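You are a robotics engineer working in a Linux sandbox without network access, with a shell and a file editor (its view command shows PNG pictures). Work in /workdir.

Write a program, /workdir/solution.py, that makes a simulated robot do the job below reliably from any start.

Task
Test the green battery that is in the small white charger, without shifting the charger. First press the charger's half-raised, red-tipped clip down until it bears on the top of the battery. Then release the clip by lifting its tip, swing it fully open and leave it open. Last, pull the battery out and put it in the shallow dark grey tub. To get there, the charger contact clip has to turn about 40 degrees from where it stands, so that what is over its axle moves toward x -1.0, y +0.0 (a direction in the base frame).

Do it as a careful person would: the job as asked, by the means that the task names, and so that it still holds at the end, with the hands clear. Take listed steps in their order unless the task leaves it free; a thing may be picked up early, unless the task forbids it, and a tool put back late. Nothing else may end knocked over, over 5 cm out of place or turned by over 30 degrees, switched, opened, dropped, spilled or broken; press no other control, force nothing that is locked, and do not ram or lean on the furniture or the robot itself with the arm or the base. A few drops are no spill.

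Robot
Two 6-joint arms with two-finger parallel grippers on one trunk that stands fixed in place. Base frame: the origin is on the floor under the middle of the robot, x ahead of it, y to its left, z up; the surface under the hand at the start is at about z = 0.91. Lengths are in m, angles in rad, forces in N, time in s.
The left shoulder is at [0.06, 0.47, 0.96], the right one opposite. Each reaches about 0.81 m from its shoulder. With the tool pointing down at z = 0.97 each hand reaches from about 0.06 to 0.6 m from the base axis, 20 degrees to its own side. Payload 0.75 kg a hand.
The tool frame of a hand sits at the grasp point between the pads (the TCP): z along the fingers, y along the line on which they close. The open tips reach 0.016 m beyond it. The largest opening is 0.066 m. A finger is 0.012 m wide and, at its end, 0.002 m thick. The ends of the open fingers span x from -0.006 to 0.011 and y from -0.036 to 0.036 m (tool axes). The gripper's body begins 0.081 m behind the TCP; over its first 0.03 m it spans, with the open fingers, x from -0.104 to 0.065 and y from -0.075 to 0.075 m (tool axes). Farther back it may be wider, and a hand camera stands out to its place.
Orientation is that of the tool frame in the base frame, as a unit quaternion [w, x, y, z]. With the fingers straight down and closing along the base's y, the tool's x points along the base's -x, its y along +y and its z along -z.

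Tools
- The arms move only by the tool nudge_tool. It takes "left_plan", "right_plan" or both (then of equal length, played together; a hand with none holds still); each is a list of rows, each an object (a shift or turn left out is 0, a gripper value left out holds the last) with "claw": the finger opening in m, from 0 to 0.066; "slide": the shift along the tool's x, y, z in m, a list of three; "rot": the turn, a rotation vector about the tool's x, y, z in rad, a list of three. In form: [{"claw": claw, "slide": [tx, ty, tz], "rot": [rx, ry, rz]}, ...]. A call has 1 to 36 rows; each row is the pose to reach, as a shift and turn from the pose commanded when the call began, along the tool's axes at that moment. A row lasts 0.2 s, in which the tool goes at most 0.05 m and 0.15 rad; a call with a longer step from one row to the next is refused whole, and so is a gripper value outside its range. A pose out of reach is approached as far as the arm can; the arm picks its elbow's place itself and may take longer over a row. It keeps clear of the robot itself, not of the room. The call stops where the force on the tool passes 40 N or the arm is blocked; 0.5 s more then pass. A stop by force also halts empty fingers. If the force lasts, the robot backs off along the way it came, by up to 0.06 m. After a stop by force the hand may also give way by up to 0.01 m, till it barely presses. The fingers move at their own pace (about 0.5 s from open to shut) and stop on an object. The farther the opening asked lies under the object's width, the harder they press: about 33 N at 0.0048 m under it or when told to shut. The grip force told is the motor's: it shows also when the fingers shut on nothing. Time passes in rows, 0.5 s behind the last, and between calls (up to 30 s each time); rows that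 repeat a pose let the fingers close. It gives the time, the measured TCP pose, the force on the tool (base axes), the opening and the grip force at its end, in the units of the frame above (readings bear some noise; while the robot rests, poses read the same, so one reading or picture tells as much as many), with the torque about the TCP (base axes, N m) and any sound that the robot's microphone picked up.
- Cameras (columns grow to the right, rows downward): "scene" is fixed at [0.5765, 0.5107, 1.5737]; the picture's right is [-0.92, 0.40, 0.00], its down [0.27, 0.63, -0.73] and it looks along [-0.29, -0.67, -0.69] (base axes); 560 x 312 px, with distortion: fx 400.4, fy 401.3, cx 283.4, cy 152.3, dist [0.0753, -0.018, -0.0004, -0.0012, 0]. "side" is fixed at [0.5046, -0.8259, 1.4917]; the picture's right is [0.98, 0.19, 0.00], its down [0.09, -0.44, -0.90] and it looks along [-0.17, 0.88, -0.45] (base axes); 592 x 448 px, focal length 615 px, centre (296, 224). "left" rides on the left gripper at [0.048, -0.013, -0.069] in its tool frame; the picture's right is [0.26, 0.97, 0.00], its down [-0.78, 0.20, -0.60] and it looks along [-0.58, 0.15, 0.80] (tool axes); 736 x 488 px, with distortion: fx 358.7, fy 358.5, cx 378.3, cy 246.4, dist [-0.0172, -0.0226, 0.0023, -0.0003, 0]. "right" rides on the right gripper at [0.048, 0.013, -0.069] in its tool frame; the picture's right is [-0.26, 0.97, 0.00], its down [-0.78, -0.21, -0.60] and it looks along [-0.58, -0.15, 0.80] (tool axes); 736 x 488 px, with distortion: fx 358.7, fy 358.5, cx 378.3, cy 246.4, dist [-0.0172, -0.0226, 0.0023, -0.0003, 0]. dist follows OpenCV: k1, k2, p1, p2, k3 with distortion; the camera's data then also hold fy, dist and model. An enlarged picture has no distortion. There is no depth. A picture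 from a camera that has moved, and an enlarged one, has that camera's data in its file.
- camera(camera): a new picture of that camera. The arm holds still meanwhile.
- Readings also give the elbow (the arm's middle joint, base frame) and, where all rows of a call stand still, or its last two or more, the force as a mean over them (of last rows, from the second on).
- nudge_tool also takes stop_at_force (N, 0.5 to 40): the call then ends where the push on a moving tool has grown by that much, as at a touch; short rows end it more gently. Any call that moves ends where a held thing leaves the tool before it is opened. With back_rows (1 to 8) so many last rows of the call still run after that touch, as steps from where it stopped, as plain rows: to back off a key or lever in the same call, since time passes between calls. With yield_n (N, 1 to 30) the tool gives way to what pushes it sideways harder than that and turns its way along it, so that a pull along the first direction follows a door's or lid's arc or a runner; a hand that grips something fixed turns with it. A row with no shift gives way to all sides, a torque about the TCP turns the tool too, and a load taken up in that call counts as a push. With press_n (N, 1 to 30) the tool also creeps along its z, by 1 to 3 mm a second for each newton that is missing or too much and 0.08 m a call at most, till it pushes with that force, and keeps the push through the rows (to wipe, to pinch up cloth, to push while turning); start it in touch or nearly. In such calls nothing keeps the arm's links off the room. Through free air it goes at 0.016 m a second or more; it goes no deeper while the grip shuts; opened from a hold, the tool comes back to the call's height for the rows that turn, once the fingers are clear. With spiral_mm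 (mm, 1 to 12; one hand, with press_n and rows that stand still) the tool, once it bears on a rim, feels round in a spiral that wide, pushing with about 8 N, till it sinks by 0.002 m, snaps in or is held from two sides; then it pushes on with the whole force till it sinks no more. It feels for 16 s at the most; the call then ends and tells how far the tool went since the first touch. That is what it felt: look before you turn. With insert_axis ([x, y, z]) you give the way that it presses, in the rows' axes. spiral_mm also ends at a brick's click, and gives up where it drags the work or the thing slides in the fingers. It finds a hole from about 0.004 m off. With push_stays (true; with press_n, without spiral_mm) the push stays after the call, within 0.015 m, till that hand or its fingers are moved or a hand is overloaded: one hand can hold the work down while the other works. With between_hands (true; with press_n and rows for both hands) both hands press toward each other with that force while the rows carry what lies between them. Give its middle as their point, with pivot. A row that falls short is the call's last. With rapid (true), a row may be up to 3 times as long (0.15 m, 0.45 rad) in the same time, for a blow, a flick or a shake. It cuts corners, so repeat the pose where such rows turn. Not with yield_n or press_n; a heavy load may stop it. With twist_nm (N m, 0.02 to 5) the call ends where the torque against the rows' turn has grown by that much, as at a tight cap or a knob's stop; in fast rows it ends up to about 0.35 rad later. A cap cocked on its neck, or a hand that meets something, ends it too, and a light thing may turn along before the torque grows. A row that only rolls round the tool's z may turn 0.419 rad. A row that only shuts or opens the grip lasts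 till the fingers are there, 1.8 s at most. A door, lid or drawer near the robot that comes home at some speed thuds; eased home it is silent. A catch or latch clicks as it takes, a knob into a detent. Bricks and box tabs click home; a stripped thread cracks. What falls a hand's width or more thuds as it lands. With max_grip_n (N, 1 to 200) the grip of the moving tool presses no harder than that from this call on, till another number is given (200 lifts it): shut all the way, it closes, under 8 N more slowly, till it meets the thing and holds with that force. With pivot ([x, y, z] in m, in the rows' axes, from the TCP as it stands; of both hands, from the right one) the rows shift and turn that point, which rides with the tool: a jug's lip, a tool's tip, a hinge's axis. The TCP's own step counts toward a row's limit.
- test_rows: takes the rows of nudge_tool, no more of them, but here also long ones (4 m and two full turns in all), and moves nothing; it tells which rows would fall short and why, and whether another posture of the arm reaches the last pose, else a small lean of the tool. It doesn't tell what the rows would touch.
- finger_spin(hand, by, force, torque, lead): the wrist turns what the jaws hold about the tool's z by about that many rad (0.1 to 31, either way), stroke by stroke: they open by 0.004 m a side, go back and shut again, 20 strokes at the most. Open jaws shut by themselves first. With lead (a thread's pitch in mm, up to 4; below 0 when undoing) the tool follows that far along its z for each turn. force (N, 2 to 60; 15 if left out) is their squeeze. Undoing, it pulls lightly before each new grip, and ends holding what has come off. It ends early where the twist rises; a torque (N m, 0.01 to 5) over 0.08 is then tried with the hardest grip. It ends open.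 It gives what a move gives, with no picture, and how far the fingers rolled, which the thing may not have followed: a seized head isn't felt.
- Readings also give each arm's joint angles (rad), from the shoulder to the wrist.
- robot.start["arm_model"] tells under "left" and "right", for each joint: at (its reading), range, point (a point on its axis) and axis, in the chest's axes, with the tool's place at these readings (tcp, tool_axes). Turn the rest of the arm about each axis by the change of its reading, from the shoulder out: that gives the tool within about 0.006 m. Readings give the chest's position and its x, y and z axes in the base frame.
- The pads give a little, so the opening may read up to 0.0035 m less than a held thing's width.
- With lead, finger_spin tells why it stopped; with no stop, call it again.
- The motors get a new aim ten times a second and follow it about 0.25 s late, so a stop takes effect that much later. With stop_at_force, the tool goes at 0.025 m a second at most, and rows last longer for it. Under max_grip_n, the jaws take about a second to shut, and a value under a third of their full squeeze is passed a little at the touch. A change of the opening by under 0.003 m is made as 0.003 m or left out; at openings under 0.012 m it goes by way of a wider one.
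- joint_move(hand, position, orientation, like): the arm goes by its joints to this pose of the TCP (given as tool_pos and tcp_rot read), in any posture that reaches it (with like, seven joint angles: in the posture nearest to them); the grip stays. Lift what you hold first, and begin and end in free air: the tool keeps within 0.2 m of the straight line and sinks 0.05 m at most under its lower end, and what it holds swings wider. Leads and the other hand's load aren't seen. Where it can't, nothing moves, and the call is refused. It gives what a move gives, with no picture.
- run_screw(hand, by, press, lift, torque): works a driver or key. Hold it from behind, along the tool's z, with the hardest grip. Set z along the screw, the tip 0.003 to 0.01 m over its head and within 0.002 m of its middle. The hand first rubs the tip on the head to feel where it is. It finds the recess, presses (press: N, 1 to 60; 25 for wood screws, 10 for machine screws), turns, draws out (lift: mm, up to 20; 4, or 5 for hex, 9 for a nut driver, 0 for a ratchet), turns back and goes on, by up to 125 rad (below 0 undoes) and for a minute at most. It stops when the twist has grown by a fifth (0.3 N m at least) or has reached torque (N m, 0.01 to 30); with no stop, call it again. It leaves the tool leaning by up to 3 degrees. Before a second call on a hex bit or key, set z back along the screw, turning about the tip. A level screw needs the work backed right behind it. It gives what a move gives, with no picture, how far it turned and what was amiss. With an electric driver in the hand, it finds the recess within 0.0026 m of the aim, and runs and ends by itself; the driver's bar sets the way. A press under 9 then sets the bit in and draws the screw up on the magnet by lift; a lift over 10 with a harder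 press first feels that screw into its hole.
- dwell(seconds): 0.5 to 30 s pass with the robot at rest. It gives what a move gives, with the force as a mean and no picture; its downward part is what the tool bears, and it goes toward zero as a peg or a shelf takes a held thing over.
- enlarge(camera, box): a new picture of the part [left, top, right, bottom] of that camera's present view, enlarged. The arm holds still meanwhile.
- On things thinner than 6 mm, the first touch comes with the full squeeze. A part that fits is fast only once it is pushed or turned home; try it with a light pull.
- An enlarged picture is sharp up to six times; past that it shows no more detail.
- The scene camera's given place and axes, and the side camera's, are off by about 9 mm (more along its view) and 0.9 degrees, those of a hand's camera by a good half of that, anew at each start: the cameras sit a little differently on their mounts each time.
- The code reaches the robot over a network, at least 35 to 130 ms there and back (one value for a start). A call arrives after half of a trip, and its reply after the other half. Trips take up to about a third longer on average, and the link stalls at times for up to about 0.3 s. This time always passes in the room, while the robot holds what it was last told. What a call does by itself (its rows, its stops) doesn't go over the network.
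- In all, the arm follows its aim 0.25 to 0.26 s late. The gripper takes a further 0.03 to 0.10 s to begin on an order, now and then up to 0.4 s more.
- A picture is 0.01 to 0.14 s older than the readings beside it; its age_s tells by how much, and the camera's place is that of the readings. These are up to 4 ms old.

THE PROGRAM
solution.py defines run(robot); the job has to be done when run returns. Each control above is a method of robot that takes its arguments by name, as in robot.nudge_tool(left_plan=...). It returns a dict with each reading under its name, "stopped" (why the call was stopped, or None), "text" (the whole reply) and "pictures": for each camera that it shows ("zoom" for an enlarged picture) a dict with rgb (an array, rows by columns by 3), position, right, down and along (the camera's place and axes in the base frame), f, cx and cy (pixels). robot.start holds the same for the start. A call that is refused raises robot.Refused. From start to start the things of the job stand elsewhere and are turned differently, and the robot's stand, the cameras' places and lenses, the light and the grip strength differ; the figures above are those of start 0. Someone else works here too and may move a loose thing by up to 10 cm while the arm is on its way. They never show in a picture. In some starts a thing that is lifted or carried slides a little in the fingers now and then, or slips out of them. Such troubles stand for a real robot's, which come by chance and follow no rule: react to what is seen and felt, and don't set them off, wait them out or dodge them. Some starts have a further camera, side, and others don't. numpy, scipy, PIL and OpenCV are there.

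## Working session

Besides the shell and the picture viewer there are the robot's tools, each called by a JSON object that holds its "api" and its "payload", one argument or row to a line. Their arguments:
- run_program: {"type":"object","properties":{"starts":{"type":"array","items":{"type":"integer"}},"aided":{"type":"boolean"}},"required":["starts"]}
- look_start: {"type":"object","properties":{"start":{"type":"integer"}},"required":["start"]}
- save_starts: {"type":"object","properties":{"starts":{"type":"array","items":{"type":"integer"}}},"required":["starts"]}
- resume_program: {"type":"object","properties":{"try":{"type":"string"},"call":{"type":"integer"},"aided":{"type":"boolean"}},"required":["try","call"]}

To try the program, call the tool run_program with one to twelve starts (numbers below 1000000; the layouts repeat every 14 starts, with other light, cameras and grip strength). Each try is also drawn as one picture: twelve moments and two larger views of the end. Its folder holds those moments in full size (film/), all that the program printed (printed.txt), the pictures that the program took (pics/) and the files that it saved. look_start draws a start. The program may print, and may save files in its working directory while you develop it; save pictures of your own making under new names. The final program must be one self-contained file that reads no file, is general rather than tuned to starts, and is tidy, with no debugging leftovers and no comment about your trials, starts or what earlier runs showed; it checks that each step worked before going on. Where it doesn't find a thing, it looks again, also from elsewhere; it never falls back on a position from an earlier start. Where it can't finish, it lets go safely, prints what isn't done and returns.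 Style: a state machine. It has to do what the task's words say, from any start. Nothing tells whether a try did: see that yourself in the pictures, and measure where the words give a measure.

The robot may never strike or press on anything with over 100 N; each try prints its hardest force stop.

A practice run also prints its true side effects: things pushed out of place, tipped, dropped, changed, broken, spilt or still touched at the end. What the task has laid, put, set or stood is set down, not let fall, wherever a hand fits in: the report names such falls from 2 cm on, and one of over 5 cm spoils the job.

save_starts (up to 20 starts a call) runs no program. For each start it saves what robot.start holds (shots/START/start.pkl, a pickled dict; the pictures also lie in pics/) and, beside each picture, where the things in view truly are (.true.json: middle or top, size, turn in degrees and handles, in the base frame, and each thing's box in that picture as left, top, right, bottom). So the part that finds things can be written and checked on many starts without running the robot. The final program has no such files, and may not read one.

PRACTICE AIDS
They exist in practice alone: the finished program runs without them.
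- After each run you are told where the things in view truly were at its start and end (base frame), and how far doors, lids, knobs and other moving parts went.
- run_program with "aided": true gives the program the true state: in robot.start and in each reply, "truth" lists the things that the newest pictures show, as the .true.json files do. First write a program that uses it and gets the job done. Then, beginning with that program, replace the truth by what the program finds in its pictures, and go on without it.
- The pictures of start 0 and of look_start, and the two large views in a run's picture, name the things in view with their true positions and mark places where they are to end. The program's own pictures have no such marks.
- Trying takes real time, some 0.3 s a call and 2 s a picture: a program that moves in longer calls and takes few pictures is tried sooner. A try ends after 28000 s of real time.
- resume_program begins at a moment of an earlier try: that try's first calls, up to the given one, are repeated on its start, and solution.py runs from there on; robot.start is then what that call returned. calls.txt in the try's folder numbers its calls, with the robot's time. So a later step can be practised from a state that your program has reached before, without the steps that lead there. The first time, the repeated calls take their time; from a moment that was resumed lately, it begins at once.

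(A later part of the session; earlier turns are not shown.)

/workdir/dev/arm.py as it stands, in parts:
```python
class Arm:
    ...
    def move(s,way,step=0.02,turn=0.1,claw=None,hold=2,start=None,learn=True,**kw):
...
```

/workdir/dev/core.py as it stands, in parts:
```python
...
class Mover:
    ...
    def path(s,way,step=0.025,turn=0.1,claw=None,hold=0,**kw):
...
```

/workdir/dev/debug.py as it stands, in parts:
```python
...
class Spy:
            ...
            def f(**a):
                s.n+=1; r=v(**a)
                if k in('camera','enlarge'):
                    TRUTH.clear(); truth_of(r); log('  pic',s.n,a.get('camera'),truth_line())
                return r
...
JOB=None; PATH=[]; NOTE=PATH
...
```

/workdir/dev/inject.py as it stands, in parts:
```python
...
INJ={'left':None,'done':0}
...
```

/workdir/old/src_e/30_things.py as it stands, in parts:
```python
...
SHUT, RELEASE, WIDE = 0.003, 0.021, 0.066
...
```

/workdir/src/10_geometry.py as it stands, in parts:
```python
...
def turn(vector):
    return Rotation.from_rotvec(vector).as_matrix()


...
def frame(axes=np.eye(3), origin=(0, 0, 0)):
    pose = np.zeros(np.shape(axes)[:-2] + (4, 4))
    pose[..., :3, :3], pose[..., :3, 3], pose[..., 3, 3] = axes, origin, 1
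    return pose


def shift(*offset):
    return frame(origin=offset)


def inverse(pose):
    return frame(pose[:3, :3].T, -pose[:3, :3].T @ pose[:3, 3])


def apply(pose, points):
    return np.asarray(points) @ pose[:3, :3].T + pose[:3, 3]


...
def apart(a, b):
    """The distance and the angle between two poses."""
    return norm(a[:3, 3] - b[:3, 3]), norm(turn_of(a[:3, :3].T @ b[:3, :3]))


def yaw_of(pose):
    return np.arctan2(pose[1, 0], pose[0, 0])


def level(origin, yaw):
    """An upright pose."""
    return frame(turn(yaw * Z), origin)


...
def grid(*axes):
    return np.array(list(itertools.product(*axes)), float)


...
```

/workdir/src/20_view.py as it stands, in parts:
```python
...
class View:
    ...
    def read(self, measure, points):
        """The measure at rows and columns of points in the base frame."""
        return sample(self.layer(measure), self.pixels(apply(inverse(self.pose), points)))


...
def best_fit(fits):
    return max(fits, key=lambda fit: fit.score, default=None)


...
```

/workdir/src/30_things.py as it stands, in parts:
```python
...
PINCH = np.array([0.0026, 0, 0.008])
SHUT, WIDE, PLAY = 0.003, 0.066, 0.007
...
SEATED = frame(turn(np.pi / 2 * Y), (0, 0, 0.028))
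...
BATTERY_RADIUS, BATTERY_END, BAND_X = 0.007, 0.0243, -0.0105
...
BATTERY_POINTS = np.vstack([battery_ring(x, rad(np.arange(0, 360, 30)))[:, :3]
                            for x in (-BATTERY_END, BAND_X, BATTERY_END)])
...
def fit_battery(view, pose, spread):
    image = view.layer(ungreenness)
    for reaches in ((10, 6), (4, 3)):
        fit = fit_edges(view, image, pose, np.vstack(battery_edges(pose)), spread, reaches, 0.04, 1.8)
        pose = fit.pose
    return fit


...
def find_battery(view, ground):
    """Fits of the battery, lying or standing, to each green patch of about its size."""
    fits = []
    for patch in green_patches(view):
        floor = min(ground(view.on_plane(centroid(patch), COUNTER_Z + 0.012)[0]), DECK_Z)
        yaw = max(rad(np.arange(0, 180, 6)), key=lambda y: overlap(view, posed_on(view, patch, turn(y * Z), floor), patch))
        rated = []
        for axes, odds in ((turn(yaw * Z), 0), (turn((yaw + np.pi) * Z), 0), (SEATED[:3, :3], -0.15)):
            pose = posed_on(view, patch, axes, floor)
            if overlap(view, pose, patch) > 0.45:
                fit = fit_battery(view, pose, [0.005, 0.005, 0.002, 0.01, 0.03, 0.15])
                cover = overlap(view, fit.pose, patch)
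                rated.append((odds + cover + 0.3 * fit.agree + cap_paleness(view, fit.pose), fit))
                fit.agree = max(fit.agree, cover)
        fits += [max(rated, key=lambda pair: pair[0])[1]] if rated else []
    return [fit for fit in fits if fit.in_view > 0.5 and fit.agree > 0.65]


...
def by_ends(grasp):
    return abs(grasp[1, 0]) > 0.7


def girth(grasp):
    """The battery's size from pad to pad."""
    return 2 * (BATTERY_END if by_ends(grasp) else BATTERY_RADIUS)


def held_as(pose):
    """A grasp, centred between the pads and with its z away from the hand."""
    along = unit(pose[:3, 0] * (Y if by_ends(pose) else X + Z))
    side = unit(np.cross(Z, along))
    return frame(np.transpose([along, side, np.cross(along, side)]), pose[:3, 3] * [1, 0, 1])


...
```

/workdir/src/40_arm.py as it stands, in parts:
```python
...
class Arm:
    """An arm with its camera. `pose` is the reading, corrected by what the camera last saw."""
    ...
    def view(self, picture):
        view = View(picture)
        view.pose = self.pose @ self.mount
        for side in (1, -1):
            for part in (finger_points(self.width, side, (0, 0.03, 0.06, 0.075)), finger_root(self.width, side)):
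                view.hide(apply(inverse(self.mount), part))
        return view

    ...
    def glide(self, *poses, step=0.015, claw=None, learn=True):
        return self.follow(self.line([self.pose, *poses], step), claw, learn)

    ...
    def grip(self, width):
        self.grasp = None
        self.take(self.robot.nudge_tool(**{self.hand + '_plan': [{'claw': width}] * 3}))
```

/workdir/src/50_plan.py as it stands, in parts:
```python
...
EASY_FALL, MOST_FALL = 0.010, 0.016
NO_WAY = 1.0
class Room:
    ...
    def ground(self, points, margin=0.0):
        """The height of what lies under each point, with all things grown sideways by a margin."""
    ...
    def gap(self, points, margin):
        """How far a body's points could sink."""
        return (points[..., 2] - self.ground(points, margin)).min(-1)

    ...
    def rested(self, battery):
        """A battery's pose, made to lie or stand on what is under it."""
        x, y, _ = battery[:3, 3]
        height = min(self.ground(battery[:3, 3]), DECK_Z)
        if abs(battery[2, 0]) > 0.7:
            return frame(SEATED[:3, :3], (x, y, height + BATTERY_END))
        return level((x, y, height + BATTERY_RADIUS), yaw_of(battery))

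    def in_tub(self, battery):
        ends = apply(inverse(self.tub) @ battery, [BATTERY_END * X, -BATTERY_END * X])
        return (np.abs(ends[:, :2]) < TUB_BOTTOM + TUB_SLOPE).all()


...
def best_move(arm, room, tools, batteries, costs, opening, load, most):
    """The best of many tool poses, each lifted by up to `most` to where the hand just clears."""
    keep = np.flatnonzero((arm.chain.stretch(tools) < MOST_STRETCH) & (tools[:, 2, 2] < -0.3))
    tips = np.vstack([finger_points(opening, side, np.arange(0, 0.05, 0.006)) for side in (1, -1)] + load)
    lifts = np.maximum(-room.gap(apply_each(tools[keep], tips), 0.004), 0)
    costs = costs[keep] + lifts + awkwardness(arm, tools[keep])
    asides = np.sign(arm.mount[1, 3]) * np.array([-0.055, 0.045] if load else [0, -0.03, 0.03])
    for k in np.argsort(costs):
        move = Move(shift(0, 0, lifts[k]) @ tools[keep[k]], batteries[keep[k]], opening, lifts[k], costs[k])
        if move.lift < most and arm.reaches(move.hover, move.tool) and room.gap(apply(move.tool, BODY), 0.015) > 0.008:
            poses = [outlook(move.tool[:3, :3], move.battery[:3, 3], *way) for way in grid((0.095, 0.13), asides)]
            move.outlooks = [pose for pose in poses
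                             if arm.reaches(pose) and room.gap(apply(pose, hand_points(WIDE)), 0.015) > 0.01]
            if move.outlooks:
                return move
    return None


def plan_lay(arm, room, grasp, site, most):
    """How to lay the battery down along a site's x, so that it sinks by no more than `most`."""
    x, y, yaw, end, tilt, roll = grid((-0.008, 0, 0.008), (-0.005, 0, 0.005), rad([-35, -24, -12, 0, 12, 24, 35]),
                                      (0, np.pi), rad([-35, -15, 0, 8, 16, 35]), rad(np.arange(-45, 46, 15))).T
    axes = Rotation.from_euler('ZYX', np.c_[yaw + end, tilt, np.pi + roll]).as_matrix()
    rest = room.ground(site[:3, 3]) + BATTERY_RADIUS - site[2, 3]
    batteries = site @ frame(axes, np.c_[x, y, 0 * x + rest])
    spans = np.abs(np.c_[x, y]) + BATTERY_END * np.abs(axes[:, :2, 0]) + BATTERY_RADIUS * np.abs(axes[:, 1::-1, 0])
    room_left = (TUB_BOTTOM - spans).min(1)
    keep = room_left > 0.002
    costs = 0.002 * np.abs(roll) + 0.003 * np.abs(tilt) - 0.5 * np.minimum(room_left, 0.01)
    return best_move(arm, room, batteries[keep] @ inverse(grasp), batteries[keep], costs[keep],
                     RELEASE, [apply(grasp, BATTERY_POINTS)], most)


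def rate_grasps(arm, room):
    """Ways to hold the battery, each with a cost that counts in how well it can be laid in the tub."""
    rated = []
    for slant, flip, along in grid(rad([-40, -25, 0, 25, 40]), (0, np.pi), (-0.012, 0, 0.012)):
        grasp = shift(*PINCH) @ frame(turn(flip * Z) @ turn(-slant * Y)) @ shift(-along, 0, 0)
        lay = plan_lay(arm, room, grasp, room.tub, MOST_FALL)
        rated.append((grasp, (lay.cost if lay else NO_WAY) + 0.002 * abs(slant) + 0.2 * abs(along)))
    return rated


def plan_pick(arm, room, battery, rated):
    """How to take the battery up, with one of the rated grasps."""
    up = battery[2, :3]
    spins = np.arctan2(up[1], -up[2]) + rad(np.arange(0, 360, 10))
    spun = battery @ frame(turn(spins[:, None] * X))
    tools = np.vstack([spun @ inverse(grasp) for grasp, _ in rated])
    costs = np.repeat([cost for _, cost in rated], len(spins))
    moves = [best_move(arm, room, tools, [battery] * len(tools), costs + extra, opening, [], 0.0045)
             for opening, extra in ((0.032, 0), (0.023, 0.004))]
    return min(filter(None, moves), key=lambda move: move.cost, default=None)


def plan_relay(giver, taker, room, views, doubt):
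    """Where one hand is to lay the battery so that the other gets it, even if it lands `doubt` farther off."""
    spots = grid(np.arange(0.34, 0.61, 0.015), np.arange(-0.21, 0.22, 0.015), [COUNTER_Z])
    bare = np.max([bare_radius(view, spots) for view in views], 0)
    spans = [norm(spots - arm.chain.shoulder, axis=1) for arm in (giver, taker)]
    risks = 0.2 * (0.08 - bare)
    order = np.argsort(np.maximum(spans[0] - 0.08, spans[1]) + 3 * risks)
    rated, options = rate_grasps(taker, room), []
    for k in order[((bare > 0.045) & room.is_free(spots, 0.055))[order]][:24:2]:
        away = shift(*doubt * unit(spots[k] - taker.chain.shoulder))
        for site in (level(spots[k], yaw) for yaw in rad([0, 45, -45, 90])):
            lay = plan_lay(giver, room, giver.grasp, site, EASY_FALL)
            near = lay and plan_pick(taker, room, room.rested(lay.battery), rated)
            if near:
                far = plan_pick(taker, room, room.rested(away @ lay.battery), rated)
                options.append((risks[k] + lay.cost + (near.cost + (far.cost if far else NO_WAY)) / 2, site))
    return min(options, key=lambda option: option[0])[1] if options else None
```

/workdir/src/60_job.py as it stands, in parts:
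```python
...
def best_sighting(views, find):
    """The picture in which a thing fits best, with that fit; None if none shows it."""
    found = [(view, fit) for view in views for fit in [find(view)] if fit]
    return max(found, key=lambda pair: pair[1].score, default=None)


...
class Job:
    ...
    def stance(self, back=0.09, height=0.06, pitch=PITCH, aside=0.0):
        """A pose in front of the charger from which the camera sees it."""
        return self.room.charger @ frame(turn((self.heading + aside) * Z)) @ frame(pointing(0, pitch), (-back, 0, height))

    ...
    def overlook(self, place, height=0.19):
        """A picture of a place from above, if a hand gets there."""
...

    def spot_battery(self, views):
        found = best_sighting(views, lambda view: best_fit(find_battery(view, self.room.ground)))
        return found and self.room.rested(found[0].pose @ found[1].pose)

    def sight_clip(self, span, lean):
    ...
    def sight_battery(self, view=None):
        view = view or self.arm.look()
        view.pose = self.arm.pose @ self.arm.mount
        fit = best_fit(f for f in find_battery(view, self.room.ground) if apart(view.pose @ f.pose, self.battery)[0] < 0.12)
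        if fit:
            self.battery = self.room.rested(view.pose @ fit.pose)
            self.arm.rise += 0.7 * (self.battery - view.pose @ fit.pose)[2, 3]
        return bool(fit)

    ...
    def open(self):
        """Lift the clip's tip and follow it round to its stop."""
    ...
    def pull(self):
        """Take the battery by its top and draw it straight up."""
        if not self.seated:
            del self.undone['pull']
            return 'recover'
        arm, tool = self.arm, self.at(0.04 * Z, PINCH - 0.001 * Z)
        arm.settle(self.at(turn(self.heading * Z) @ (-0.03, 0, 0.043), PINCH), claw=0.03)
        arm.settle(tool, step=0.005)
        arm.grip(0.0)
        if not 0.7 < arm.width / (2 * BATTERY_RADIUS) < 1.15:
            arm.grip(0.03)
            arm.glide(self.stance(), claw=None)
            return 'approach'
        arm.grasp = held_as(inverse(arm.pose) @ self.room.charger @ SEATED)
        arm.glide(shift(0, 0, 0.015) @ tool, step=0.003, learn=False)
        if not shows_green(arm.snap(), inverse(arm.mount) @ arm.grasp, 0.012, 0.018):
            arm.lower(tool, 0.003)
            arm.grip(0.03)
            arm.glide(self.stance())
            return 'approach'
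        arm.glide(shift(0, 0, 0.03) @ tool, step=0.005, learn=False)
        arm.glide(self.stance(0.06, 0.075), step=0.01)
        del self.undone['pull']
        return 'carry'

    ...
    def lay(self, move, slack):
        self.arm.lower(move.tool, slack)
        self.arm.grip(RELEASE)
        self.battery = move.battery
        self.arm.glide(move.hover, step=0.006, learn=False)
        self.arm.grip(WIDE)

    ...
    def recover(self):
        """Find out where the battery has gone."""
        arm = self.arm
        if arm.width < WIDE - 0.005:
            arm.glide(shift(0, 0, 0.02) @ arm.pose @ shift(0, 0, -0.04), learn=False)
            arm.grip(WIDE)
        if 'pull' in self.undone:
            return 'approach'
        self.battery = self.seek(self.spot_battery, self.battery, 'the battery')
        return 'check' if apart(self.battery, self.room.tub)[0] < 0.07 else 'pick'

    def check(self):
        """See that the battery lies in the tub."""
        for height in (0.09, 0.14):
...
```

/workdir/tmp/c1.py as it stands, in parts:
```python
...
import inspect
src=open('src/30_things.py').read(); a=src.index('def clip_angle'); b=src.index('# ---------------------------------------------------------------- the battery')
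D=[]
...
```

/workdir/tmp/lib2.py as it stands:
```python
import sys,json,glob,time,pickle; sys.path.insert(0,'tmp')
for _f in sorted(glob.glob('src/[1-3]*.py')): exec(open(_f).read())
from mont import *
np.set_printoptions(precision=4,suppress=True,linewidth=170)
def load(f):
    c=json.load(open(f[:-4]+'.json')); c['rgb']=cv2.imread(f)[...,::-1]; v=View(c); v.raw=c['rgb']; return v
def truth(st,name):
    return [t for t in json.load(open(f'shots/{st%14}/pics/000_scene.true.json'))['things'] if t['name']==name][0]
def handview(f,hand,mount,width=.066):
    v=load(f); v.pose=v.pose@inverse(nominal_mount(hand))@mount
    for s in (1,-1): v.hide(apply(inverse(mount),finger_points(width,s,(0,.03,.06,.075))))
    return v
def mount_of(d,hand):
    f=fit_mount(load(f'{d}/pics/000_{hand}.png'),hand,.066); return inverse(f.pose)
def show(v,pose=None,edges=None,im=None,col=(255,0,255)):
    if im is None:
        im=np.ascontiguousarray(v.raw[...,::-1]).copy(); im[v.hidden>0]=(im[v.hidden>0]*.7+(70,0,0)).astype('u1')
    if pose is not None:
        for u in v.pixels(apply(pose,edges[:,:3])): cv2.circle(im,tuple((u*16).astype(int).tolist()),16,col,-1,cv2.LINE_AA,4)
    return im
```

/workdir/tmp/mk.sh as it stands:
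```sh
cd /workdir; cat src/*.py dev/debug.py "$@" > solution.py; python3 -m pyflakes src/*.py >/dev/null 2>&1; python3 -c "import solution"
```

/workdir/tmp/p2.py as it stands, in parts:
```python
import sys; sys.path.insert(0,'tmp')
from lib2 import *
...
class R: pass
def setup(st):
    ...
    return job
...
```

```bash
cd /workdir; python3 - <<'EOF'
p='src/30_things.py'; s=open(p).read()
s=s.replace("(SEATED[:3, :3], -0.15))","(SEATED[:3, :3], -0.05))")
open(p,'w').write(s)

p='src/50_plan.py'; s=open(p).read()
s=s.replace("""                     RELEASE, [apply(grasp, BATTERY_POINTS)], most)""","""                     girth(grasp) + PLAY, [apply(grasp, BATTERY_POINTS)], most)""")
a=s.index("def rate_grasps"); b=s.index("def plan_relay")
s=s[:a]+'''def rate_grasps(arm, room):
    """Ways to hold the battery, each with a cost that counts in how well it can be laid in the tub."""
    grasps = [(shift(*PINCH) @ frame(turn(flip * Z) @ turn(-slant * Y)) @ shift(-along, 0, 0),
               0.002 * abs(slant) + 0.2 * abs(along))
              for slant, flip, along in grid(rad([-40, -25, 0, 25, 40]), (0, np.pi), (-0.012, 0, 0.012))]
    grasps += [(level(PINCH + aside * X, yaw), 0.03 + abs(aside)) for aside, yaw in grid((-0.003, 0, 0.003), rad([90, -90]))]
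    lays = [plan_lay(arm, room, grasp, room.tub, MOST_FALL) for grasp, _ in grasps]
    return [(grasp, cost + (lay.cost if lay else NO_WAY)) for (grasp, cost), lay in zip(grasps, lays)]


def plan_pick(arm, room, battery, rated):
    """How to take the battery up, with one of the rated grasps."""
    up = battery[2, :3]
    spins = np.arctan2(up[1], -up[2]) + rad(np.arange(0, 360, 10))
    spun, moves = battery @ frame(turn(spins[:, None] * X)), []
    for ends, opening, extra in ((False, 0.032, 0), (False, 0.023, 0.004), (True, 0.062, 0)):
        grasps, costs = zip(*[pair for pair in rated if by_ends(pair[0]) == ends])
        tools = np.vstack([spun @ inverse(grasp) for grasp in grasps])
        moves.append(best_move(arm, room, tools, [battery] * len(tools), np.repeat(costs, len(spins)) + extra,
                               opening, [], 0.0045))
    return min(filter(None, moves), key=lambda move: move.cost, default=None)


'''+s[b:]
open(p,'w').write(s)

p='src/40_arm.py'; s=open(p).read()
s+='''
    def pinch(self, grasp):
        """Shut the fingers and tell whether they hold the battery as meant."""
        self.grip(0.0)
        if -0.0045 < self.width - girth(grasp) < 0.003:
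            self.grasp = held_as(grasp)
        return self.grasp is not None
'''
open(p,'w').write(s)

p='src/60_job.py'; s=open(p).read()
s=s.replace('''        if not self.seated:
            del self.undone['pull']
            return 'recover'
''','''        if not self.seated:
            return 'recover'
''')
s=s.replace('''        arm.grip(0.0)
        if not 0.7 < arm.width / (2 * BATTERY_RADIUS) < 1.15:
            arm.grip(0.03)
            arm.glide(self.stance(), claw=None)
            return 'approach'
        arm.grasp = held_as(inverse(arm.pose) @ self.room.charger @ SEATED)
''','''        if not arm.pinch(inverse(arm.pose) @ self.room.charger @ SEATED):
            arm.grip(0.03)
            arm.glide(self.stance())
            return 'recover'
''')
s=s.replace('''        arm.grip(0.0)
        if 0.7 < arm.width / (2 * BATTERY_RADIUS) < 1.15:
            arm.grasp = held_as(inverse(move.tool) @ move.battery)
            arm.glide''','''        if arm.pinch(inverse(move.tool) @ move.battery):
            arm.glide''')
s=s.replace("self.arm.grip(RELEASE)","self.arm.grip(move.opening)")
s=s.replace('''        if 'pull' in self.undone:
            return 'approach'
        self.battery = self.seek''','''        if 'pull' in self.undone:
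            self.battery = self.room.charger @ SEATED
            loose = self.spot_battery(self.overlook(self.battery[:3, 3], 0.14))
            if self.seated and (loose is None or apart(loose, self.battery)[0] < 0.03):
                return 'approach'
            del self.undone['pull']
        self.battery = self.seek''')
s=s.replace('''    def spot_battery(self, views):
        found = best_sighting(views, lambda view: best_fit(find_battery(view, self.room.ground)))
        return found and self.room.rested(found[0].pose @ found[1].pose)
''','''    def fit_battery(self, view, within):
        fits = find_battery(view, self.room.ground)
        return best_fit(fit for fit in fits if apart(view.pose @ fit.pose, self.battery)[0] < within)

    def spot_battery(self, views):
        found = best_sighting(views, lambda view: self.fit_battery(view, 0.4))
        return found and self.room.rested(found[0].pose @ found[1].pose)
''')
s=s.replace('''        fit = best_fit(f for f in find_battery(view, self.room.ground) if apart(view.pose @ f.pose, self.battery)[0] < 0.12)
''','''        fit = self.fit_battery(view, 0.12)
''')
s=s.replace("def fit_battery(self","def battery_in(self").replace("self.fit_battery(","self.battery_in(")
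open(p,'w').write(s)
EOF
grep -n RELEASE src/*.py dev/*.py
cat > tmp/p7.py <<'EOF'
import sys; sys.path.insert(0,'tmp')
from p2 import *
from multiprocessing import Pool
def one(st):
    job=setup(st); room=job.room; rng=np.random.default_rng(st)
    rated={a:rate_grasps(a,room) for a in job.arms}
    out=[f"{st} ends-lay "+str([round(min(c for g,c in rated[a] if by_ends(g))*1e3) for a in job.arms])]; n=bad=ends=0; fails=[]
    while n<150:
        c=room.tub if rng.random()<.5 else room.charger
        p=c[:3,3]+np.r_[rng.uniform(-.1,.1,2),0]; B=room.rested(level(p,rng.uniform(0,6.28)))
        pts=apply(B,BATTERY_POINTS)
        if room.gap(pts,0)<-.001 or abs(room.ground(apply(B,[-.02*X,.02*X]))-room.ground(B[:3,3])).max()>.001 or p[0]<room.charger[0,3]-.24: continue
        if room.in_tub(B): continue
        n+=1
        ms=[m for a in job.arms for m in [plan_pick(a,room,B,rated[a])] if m]
        if not ms: bad+=1; fails.append((c is room.tub,(inverse(c)@B)[:3,3].round(3).tolist(),round(np.degrees(yaw_of(inverse(c)@B))%180))); continue
        ends+=min(ms,key=lambda m:m.cost).opening>.05
    return out+[f'bad {bad} ends {ends} of {n}',fails[:5]]
if __name__=='__main__':
    for r in Pool(2).map(one,[0,2,5,6,7,8,10,12]): print(*r)
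EOF
time python3 tmp/p7.py
```

```text
0 ends-lay [1030, 34] bad 38 ends 14 of 150 [(False, [0.083, 0.021, -0.009], 82), (True, [0.051, 0.072, 0.007], 100), (True, [0.088, 0.022, 0.007], 167), (True, [0.047, 0.111, 0.007], 178), (False, [0.019, 0.07, -0.009], 52)]
2 ends-lay [1030, 31] bad 37 ends 13 of 150 [(False, [0.046, -0.062, -0.009], 20), (False, [0.07, 0.029, -0.009], 146), (False, [0.015, 0.023, 0.007], 2), (False, [0.092, -0.088, -0.009], 75), (False, [0.054, -0.087, -0.009], 66)]
5 ends-lay [40, 32] bad 21 ends 9 of 150 [(False, [0.062, 0.003, -0.009], 103), (False, [0.074, -0.055, -0.009], 142), (False, [0.07, -0.02, -0.009], 19), (False, [0.066, -0.072, -0.009], 10), (False, [0.077, -0.03, -0.009], 132)]
6 ends-lay [1030, 44] bad 73 ends 23 of 150 [(True, [0.019, -0.114, 0.007], 168), (False, [0.008, -0.079, -0.009], 132), (True, [-0.041, -0.066, 0.007], 79), (False, [0.079, -0.088, -0.009], 86), (False, [0.095, -0.07, -0.009], 91)]
7 ends-lay [1030, 30] bad 22 ends 13 of 150 [(False, [0.079, 0.055, -0.009], 81), (False, [0.074, -0.028, -0.009], 35), (False, [0.032, -0.074, -0.009], 124), (False, [0.081, 0.014, -0.009], 52), (False, [0.09, -0.05, -0.009], 110)]
8 ends-lay [44, 36] bad 36 ends 11 of 150 [(True, [0.016, 0.084, 0.007], 39), (False, [0.041, -0.052, -0.009], 47), (False, [0.075, -0.026, -0.009], 60), (False, [-0.015, -0.07, -0.009], 90), (False, [0.077, 0.046, -0.009], 31)]
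10 ends-lay [30, 37] bad 30 ends 8 of 150 [(False, [0.055, -0.032, -0.009], 53), (False, [0.093, -0.043, -0.009], 164), (False, [0.015, -0.023, 0.007], 173), (False, [-0.009, -0.056, -0.009], 18), (False, [-0.028, -0.079, -0.009], 126)]
12 ends-lay [41, 33] bad 22 ends 15 of 150 [(False, [0.092, -0.052, -0.009], 141), (False, [0.078, -0.008, -0.009], 106), (False, [0.081, -0.089, -0.009], 79), (False, [0.09, -0.076, -0.009], 110), (False, [0.099, -0.062, -0.009], 95)]
real	0m22.106s
user	0m41.599s
sys	0m1.412s
```

```bash
cd /workdir; cat > tmp/p8.py <<'EOF'
import sys; sys.path.insert(0,'tmp')
from p2 import *
from multiprocessing import Pool
job=setup(2); room=job.room; rated={a:rate_grasps(a,room) for a in job.arms}; room.tub=room.charger=None
def row(x):
    return '%.2f '%x+' '.join('%2d'%sum(any(plan_pick(a,room,room.rested(level((x,y,0),rad(w))),rated[a]) for a in job.arms) for w in range(0,180,15)) for y in np.arange(.24,-.25,-.04))
if __name__=='__main__': print('\n'.join(Pool(2).map(row,np.arange(.32,.69,.03))))
EOF
time python3 tmp/p8.py
```

```text
0.32 12 12 12 12 12 12 12 12 12 12 12 12 12
0.35 12 12 12 12 12 12 12 12 12 12 12 12 12
0.38 12 12 12 12 12 12 12 12 12 12 12 12 12
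0.41 12 12 12 12 12 12 12 12 12 12 12 12 12
0.44 12 12 12 12 12 12 12 12 12 12 12 12 12
0.47 12 12 12 12 12 12 12 12 12 12 12 12 12
0.50 12 12 12 12 12 12 12 12 12 12 12 12 12
0.53 12 12 12 12 12 12 12 12 12 12 12 12 12
0.56 12 12 12 12 12 12 10 12 12 12 12 12 12
0.59 12 12 12 12 12 11  8 11 12 12 12 12 12
0.62 12 12 12 12 11  6  4  6 11 12 12 12 12
0.65 12 12 12 10  7  2  0  2  7 10 12 12 12
0.68 12 12  9  6  1  0  0  0  1  6  9 12 12
real	0m9.002s
user	0m13.965s
sys	0m0.295s
```

```bash
cd /workdir; cat >> dev/inject.py <<'EOF'
_rate=rate_grasps
def rate_grasps(arm,room):
    r=_rate(arm,room)
    if INJ.get('again',1)%2==0 and JOB.visits['pick']==1: r=[(g,c+(0 if by_ends(g) else .1)) for g,c in r]
    return r
_pinch=Arm.pinch
def pinch(s,g):
    r=_pinch(s,g); PATH.append(('ENDS' if by_ends(g) else 'side')+f'={s.width}'); return r
Arm.pinch=pinch
EOF
sh tmp/mk.sh dev/inject.py
```

```text
(no output)
```

{"api": "run_program", "payload": {
  "starts": [425,432,433,434,435,436,437,438],
  "aided": true
}}

```text
start 425: the program ran to its end; ended at 119 s after 54 calls; force stops 0; side effects: none; picture: runs/027_start425/film.png
truly, at the start (base frame, m): charger contact clip middle [0.533, 0.11, 1.008], turned to 45.0 degrees (shut -4.0, open 100.0); rechargeable battery middle [0.538, 0.11, 0.955], turned 90.0 degrees; battery tub top [0.402, -0.09, 0.914], turned 5.0 degrees; battery tub middle [0.402, -0.09, 0.92], turned 5.0 degrees; empty can middle [0.42, 0.68, 0.967], turned -143.0 degrees; empty can middle [0.42, 0.59, 0.967], turned -101.0 degrees; empty can middle [0.42, 0.5, 0.967], turned 56.0 degrees; battery charger middle [0.525, 0.11, 0.949], turned -90.0 degrees
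truly, at the end (base frame, m): charger contact clip middle [0.565, 0.111, 1.018], turned to 100.0 degrees (shut -4.0, open 100.0); rechargeable battery middle [0.372, -0.067, 0.917], turned -101.0 degrees; battery tub top [0.406, -0.108, 0.914], turned 16.0 degrees; empty can middle [0.42, 0.5, 0.967], turned 56.0 degrees; teal hand towel middle [0.479, -0.419, 0.913], its own corners [[0.634, -0.567, 0.913], [0.636, -0.285, 0.914], [0.333, -0.277, 0.913], [0.33, -0.559, 0.915]], 100% lying open; empty can middle [0.42, 0.59, 0.967], turned -101.0 degrees; battery tub middle [0.406, -0.108, 0.92], turned 16.0 degrees; empty can middle [0.42, 0.68, 0.967], turned -143.0 degrees; battery charger middle [0.525, 0.111, 0.949], turned -90.0 degrees; dehumidifier power button middle [0.71, 0.36, 1.292], slid to -0.0 (shut 0.0, open 0.003)
truly, parts that move: charger contact clip turns from -4 (shut) to 100 (open) degrees: 45 at the start, -0 to 100 on the way, 100 at the end; dehumidifier power button slides from 0 (shut) to 3 (open) mm: -0 at the start, -0 to -0 on the way, -0 at the end; battery charger socket switch turns from -9 (shut) to 9 (open) degrees: 9 at the start, 9 to 9 on the way, 9 at the end
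The battery has slipped out of the fingers.
Stopped: the battery lies where no hand can take it. Not done: putting the battery in the tub.
survey approach press open open pull side=0.013 carry DROP@[0.39, -0.08, 0.96] recover check pick withdraw

start 432: the program ran to its end; ended at 170 s after 96 calls; force stops 0; side effects: none; picture: runs/027_start432/film.png
truly, at the start (base frame, m): charger contact clip middle [0.533, 0.06, 1.008], turned to 45.0 degrees (shut -4.0, open 100.0); rechargeable battery middle [0.538, 0.06, 0.955], turned 90.0 degrees; battery tub top [0.407, -0.036, 0.914], turned 94.0 degrees; battery tub middle [0.407, -0.036, 0.92], turned 94.0 degrees; battery charger middle [0.525, 0.06, 0.949], turned -90.0 degrees; empty can middle [0.42, 0.45, 0.967], turned 56.0 degrees
truly, at the end (base frame, m): charger contact clip middle [0.565, 0.061, 1.018], turned to 100.0 degrees (shut -4.0, open 100.0); rechargeable battery middle [0.408, -0.034, 0.921], turned -176.0 degrees; battery tub top [0.407, -0.036, 0.914], turned 94.0 degrees; empty can middle [0.42, 0.45, 0.967], turned 56.0 degrees; empty can middle [0.42, 0.54, 0.967], turned -101.0 degrees; teal hand towel middle [0.479, -0.469, 0.913], its own corners [[0.634, -0.617, 0.913], [0.636, -0.335, 0.914], [0.333, -0.327, 0.913], [0.33, -0.609, 0.915]], 100% lying open; empty can middle [0.42, 0.63, 0.967], turned -143.0 degrees; battery tub middle [0.407, -0.036, 0.92], turned 94.0 degrees
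truly, parts that move: charger contact clip turns from -4 (shut) to 100 (open) degrees: 45 at the start, -0.1 to 100 on the way, 100 at the end; battery charger socket switch turns from -9 (shut) to 9 (open) degrees: 9 at the start, 9 to 9 on the way, 9 at the end
The battery has slipped out of the fingers.
survey approach press open open pull side=0.0128 DROP@[0.48, 0.07, 1.0] recover pick ENDS=0.0496 carry DROP@[0.39, -0.1, 1.02] rel z=0.923 check withdraw

start 433: the program ran to its end; ended at 169 s after 89 calls; force stops 0; side effects: none; picture: runs/027_start433/film.png
truly, at the start (base frame, m): charger contact clip middle [0.583, 0.16, 1.008], turned to 45.0 degrees (shut -4.0, open 100.0); rechargeable battery middle [0.588, 0.16, 0.955], turned 90.0 degrees; battery tub top [0.506, 0.048, 0.914], turned -20.0 degrees; battery tub middle [0.506, 0.048, 0.92], turned -20.0 degrees; battery charger middle [0.575, 0.16, 0.949], turned -90.0 degrees; empty can middle [0.47, 0.55, 0.967], turned 56.0 degrees
truly, at the end (base frame, m): charger contact clip middle [0.615, 0.159, 1.018], turned to 100.0 degrees (shut -4.0, open 100.0); rechargeable battery middle [0.505, 0.047, 0.921], turned 70.0 degrees; battery tub top [0.506, 0.048, 0.914], turned -20.0 degrees; empty can middle [0.47, 0.55, 0.967], turned 56.0 degrees; teal hand towel middle [0.529, -0.369, 0.913], its own corners [[0.684, -0.517, 0.913], [0.686, -0.235, 0.914], [0.383, -0.227, 0.913], [0.38, -0.509, 0.915]], 100% lying open; empty can middle [0.47, 0.64, 0.967], turned -101.0 degrees; battery charger middle [0.575, 0.159, 0.949], turned -90.0 degrees
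truly, parts that move: charger contact clip turns from -4 (shut) to 100 (open) degrees: 45 at the start, 0.1 to 100 on the way, 100 at the end; battery charger socket switch turns from -9 (shut) to 9 (open) degrees: 9 at the start, 9 to 9 on the way, 9 at the end
The battery has slipped out of the fingers.
survey approach press open open pull side=0.0127 carry DROP@[0.48, 0.11, 1.01] recover pick side=0.0119 carry rel z=0.923 check withdraw

start 434: the program ran to its end; ended at 208 s after 112 calls; force stops 0; side effects: none; picture: runs/027_start434/film.png
truly, at the start (base frame, m): charger contact clip middle [0.533, 0.16, 1.008], turned to 45.0 degrees (shut -4.0, open 100.0); rechargeable battery middle [0.538, 0.16, 0.955], turned 90.0 degrees; battery tub top [0.506, -0.104, 0.914], turned -14.0 degrees; battery tub middle [0.506, -0.104, 0.92], turned -14.0 degrees; battery charger middle [0.525, 0.16, 0.949], turned -90.0 degrees; empty can middle [0.42, 0.55, 0.967], turned 56.0 degrees; teal hand towel middle [0.479, -0.369, 0.913], its own corners [[0.634, -0.517, 0.913], [0.636, -0.235, 0.914], [0.333, -0.227, 0.913], [0.33, -0.509, 0.915]], 100% lying open
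truly, at the end (base frame, m): charger contact clip middle [0.566, 0.16, 1.018], turned to 100.0 degrees (shut -4.0, open 100.0); rechargeable battery middle [0.509, -0.105, 0.921], turned 77.0 degrees; battery tub top [0.506, -0.104, 0.914], turned -14.0 degrees; empty can middle [0.42, 0.55, 0.967], turned 56.0 degrees; teal hand towel middle [0.479, -0.369, 0.913], its own corners [[0.634, -0.517, 0.913], [0.636, -0.235, 0.914], [0.333, -0.227, 0.913], [0.33, -0.509, 0.915]], 100% lying open; empty can middle [0.42, 0.64, 0.967], turned -101.0 degrees; battery charger middle [0.527, 0.16, 0.949], turned -90.0 degrees; battery tub middle [0.506, -0.104, 0.92], turned -14.0 degrees; empty can middle [0.42, 0.73, 0.967], turned -143.0 degrees
truly, parts that move: charger contact clip turns from -4 (shut) to 100 (open) degrees: 45 at the start, 0.2 to 100 on the way, 100 at the end; battery charger socket switch turns from -9 (shut) to 9 (open) degrees: 9 at the start, 9 to 9 on the way, 9 at the end; hand vacuum power button slides from 0 (shut) to 2 (open) mm: -0 at the start, -0 to -0 on the way, -0 at the end
The battery has slipped out of the fingers.
The battery has slipped out of the fingers.
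survey approach press open open pull side=0.0127 carry relay DROP@[0.42, -0.01, 1.01] recover pick side=0.012 carry DROP@[0.5, 0.07, 1.01] recover pick side=0.012 carry rel z=0.921 check withdraw

start 435: the program ran to its end; ended at 161 s after 88 calls; force stops 0; side effects: none; picture: runs/027_start435/film.png
truly, at the start (base frame, m): charger contact clip middle [0.583, 0.16, 1.008], turned to 45.0 degrees (shut -4.0, open 100.0); rechargeable battery middle [0.588, 0.16, 0.955], turned 90.0 degrees; battery tub top [0.4, 0.014, 0.914], turned 71.0 degrees; battery tub middle [0.4, 0.014, 0.92], turned 71.0 degrees; teal hand towel middle [0.529, -0.369, 0.913], its own corners [[0.684, -0.517, 0.913], [0.686, -0.235, 0.914], [0.383, -0.227, 0.913], [0.38, -0.509, 0.915]], 100% lying open; battery charger middle [0.575, 0.16, 0.949], turned -90.0 degrees; white hand towel middle [0.529, -0.699, 0.913], its own corners [[0.684, -0.847, 0.913], [0.686, -0.565, 0.913], [0.383, -0.557, 0.913], [0.38, -0.839, 0.915]], 100% lying open; empty can middle [0.47, 0.55, 0.967], turned 56.0 degrees
truly, at the end (base frame, m): charger contact clip middle [0.615, 0.16, 1.018], turned to 100.0 degrees (shut -4.0, open 100.0); rechargeable battery middle [0.4, 0.014, 0.921], turned 161.0 degrees; battery tub top [0.4, 0.014, 0.914], turned 71.0 degrees; teal hand towel middle [0.529, -0.369, 0.913], its own corners [[0.684, -0.517, 0.913], [0.686, -0.235, 0.914], [0.383, -0.227, 0.913], [0.38, -0.509, 0.915]], 100% lying open; white hand towel middle [0.529, -0.699, 0.913], its own corners [[0.684, -0.847, 0.913], [0.686, -0.565, 0.913], [0.383, -0.557, 0.913], [0.38, -0.839, 0.915]], 100% lying open; battery charger middle [0.575, 0.16, 0.949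], turned -90.0 degrees; battery tub middle [0.4, 0.014, 0.92], turned 71.0 degrees
truly, parts that move: charger contact clip turns from -4 (shut) to 100 (open) degrees: 45 at the start, 0.2 to 100 on the way, 100 at the end; battery charger socket switch turns from -9 (shut) to 9 (open) degrees: 9 at the start, 9 to 9 on the way, 9 at the end
The battery has slipped out of the fingers.
survey approach press open open pull side=0.0126 carry DROP@[0.37, 0.07, 1.01] recover pick side=0.0119 carry DROP@[0.4, 0.03, 0.93] rel z=0.921 check withdraw

start 436: the program ran to its end; ended at 173 s after 103 calls; force stops 0; side effects: none; picture: runs/027_start436/film.png
truly, at the start (base frame, m): charger contact clip middle [0.533, 0.11, 1.008], turned to 45.0 degrees (shut -4.0, open 100.0); rechargeable battery middle [0.538, 0.11, 0.955], turned 90.0 degrees; battery tub top [0.408, -0.194, 0.914], turned 18.0 degrees; empty can middle [0.42, 0.68, 0.967], turned -143.0 degrees; empty can middle [0.42, 0.59, 0.967], turned -101.0 degrees; battery tub middle [0.408, -0.194, 0.92], turned 18.0 degrees; empty can middle [0.42, 0.5, 0.967], turned 56.0 degrees; battery charger middle [0.525, 0.11, 0.949], turned -90.0 degrees; teal hand towel middle [0.479, -0.419, 0.913], its own corners [[0.634, -0.567, 0.913], [0.636, -0.285, 0.914], [0.333, -0.277, 0.913], [0.33, -0.559, 0.915]], 100% lying open
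truly, at the end (base frame, m): charger contact clip middle [0.565, 0.109, 1.018], turned to 100.0 degrees (shut -4.0, open 100.0); rechargeable battery middle [0.41, -0.191, 0.921], turned 119.0 degrees; battery tub top [0.407, -0.192, 0.914], turned 18.0 degrees; empty can middle [0.42, 0.5, 0.967], turned 56.0 degrees; battery tub middle [0.407, -0.192, 0.92], turned 18.0 degrees; teal hand towel middle [0.479, -0.419, 0.913], its own corners [[0.634, -0.567, 0.913], [0.636, -0.285, 0.914], [0.333, -0.277, 0.913], [0.33, -0.559, 0.915]], 100% lying open; empty can middle [0.42, 0.59, 0.967], turned -101.0 degrees; empty can middle [0.42, 0.68, 0.967], turned -143.0 degrees; battery charger middle [0.525, 0.11, 0.949], turned -90.0 degrees
truly, parts that move: charger contact clip turns from -4 (shut) to 100 (open) degrees: 45 at the start, 0 to 100 on the way, 100 at the end; dehumidifier power button slides from 0 (shut) to 3 (open) mm: -0 at the start, -0 to -0 on the way, -0 at the end; battery charger socket switch turns from -9 (shut) to 9 (open) degrees: 9 at the start, 9 to 9 on the way, 9 at the end
The battery has slipped out of the fingers.
survey approach press open open pull side=0.0128 carry relay DROP@[0.37, -0.06, 0.93] recover pick side=0.0121 carry rel z=0.921 check withdraw

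start 437: the program ran to its end; ended at 104 s after 50 calls; force stops 0; side effects: none; picture: runs/027_start437/film.png
truly, at the start (base frame, m): charger contact clip middle [0.533, 0.11, 1.008], turned to 45.0 degrees (shut -4.0, open 100.0); rechargeable battery middle [0.538, 0.11, 0.955], turned 90.0 degrees; battery tub top [0.43, -0.189, 0.914], turned -108.0 degrees; battery tub middle [0.43, -0.189, 0.92], turned -108.0 degrees; battery charger middle [0.525, 0.11, 0.949], turned -90.0 degrees; empty can middle [0.42, 0.5, 0.967], turned 56.0 degrees; teal hand towel middle [0.479, -0.419, 0.913], its own corners [[0.634, -0.567, 0.913], [0.636, -0.285, 0.914], [0.333, -0.277, 0.913], [0.33, -0.559, 0.915]], 100% lying open
truly, at the end (base frame, m): charger contact clip middle [0.564, 0.11, 1.018], turned to 100.0 degrees (shut -4.0, open 100.0); rechargeable battery middle [0.594, 0.058, 0.917], turned 151.0 degrees; battery tub top [0.43, -0.189, 0.914], turned -108.0 degrees; empty can middle [0.42, 0.5, 0.967], turned 56.0 degrees; teal hand towel middle [0.479, -0.419, 0.913], its own corners [[0.634, -0.567, 0.913], [0.636, -0.285, 0.914], [0.333, -0.277, 0.913], [0.33, -0.559, 0.915]], 100% lying open; battery tub middle [0.43, -0.189, 0.92], turned -108.0 degrees; empty can middle [0.42, 0.59, 0.967], turned -101.0 degrees; empty can middle [0.42, 0.68, 0.967], turned -143.0 degrees; battery charger middle [0.525, 0.11, 0.949], turned -90.0 degrees
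truly, parts that move: charger contact clip turns from -4 (shut) to 100 (open) degrees: 45 at the start, 0.2 to 100 on the way, 100 at the end; battery charger socket switch turns from -9 (shut) to 9 (open) degrees: 9 at the start, 9 to 9 on the way, 9 at the end
The battery has slipped out of the fingers.
Stopped: the battery lies where no hand can take it. Not done: putting the battery in the tub.
survey approach press open open pull side=0.0128 carry relay DROP@[0.42, -0.02, 1.0] recover pick withdraw

start 438: the program ran to its end; ended at 170 s after 98 calls; force stops 0; side effects: none; picture: runs/027_start438/film.png
truly, at the start (base frame, m): charger contact clip middle [0.533, 0.06, 1.008], turned to 45.0 degrees (shut -4.0, open 100.0); rechargeable battery middle [0.537, 0.06, 0.955], turned 90.0 degrees; battery tub top [0.513, -0.193, 0.914], turned -113.0 degrees; battery charger middle [0.525, 0.06, 0.949], turned -90.0 degrees; battery tub middle [0.513, -0.193, 0.92], turned -113.0 degrees; empty can middle [0.42, 0.45, 0.967], turned 56.0 degrees; empty can middle [0.42, 0.54, 0.967], turned -101.0 degrees
truly, at the end (base frame, m): charger contact clip middle [0.565, 0.06, 1.018], turned to 100.0 degrees (shut -4.0, open 100.0); rechargeable battery middle [0.512, -0.192, 0.921], turned 157.0 degrees; battery tub top [0.513, -0.193, 0.914], turned -113.0 degrees; empty can middle [0.42, 0.45, 0.967], turned 56.0 degrees; empty can middle [0.42, 0.54, 0.967], turned -101.0 degrees; teal hand towel middle [0.479, -0.469, 0.913], its own corners [[0.634, -0.617, 0.913], [0.636, -0.335, 0.914], [0.333, -0.327, 0.913], [0.33, -0.609, 0.915]], 100% lying open; empty can middle [0.42, 0.63, 0.967], turned -143.0 degrees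; battery tub middle [0.513, -0.193, 0.92], turned -113.0 degrees
truly, parts that move: charger contact clip turns from -4 (shut) to 100 (open) degrees: 45 at the start, 0.1 to 100 on the way, 100 at the end; battery charger socket switch turns from -9 (shut) to 9 (open) degrees: 9 at the start, 9 to 9 on the way, 9 at the end; hand vacuum power button slides from 0 (shut) to 2 (open) mm: -0 at the start, -0 to -0 on the way, -0 at the end
The battery has slipped out of the fingers.
survey approach press open open pull side=0.0128 carry relay DROP@[0.4, -0.04, 0.94] recover pick side=0.0122 carry DROP@[0.51, -0.2, 0.94] rel z=0.921 check withdraw
```

```bash
cd /workdir; cat > tmp/p7.py <<'EOF'
import sys; sys.path.insert(0,'tmp')
import p2
from multiprocessing import Pool
SRC=open('src/50_plan.py').read()
VAR={'now':[], 'along':[("(-0.012, 0, 0.012))]","(-0.02, -0.012, 0, 0.012, 0.02))]")]}
VAR['along+margin']=VAR['along']+[("tips), 0.004)","tips), 0.004 if load else 0.001)")]
VAR['along+margin+open']=VAR['along+margin']+[("(False, 0.023, 0.004)","(False, 0.020, 0.004)")]
VAR['margin']=VAR['along+margin'][1:]
def one(a):
    st,var=a; s=SRC
    for o,n in VAR[var]: assert o in s; s=s.replace(o,n)
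    exec(s,p2.__dict__); globals().update({k:v for k,v in p2.__dict__.items() if not k.startswith('__')})
    job=setup(st); room=job.room; rng=np.random.default_rng(st)
    rated={a:rate_grasps(a,room) for a in job.arms}
    n=np.zeros(2,int); bad=np.zeros(2,int)
    while n.sum()<150:
        k=int(rng.random()<.5); c=(room.tub,room.charger)[k]
        p=c[:3,3]+np.r_[rng.uniform(-.1,.1,2),0]; B=room.rested(level(p,rng.uniform(0,6.28)))
        pts=apply(B,BATTERY_POINTS)
        if room.gap(pts,0)<-.001 or abs(room.ground(apply(B,[-.02*X,.02*X]))-room.ground(B[:3,3])).max()>.001 or p[0]<room.charger[0,3]-.24: continue
        if room.in_tub(B) or (k and p[0]>c[0,3]) or (not k and room.gap(pts,.015)>-.001): continue
        n[k]+=1
        bad[k]+=not any(plan_pick(a,room,B,rated[a]) for a in job.arms)
    return np.r_[bad,n]
if __name__=='__main__':
    with Pool(2) as P:
        for var in VAR:
            R=P.map(one,[(st,var) for st in (0,2,5,8,10,12)]); print(var,sum(R))
EOF
time python3 tmp/p7.py
```

```text
now [ 39  37 391 509]
along [ 33  28 391 509]
along+margin [ 22  24 391 509]
along+margin+open [ 15  12 391 509]
margin [ 24  29 391 509]
real	1m39.930s
user	3m8.156s
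sys	0m7.083s
```

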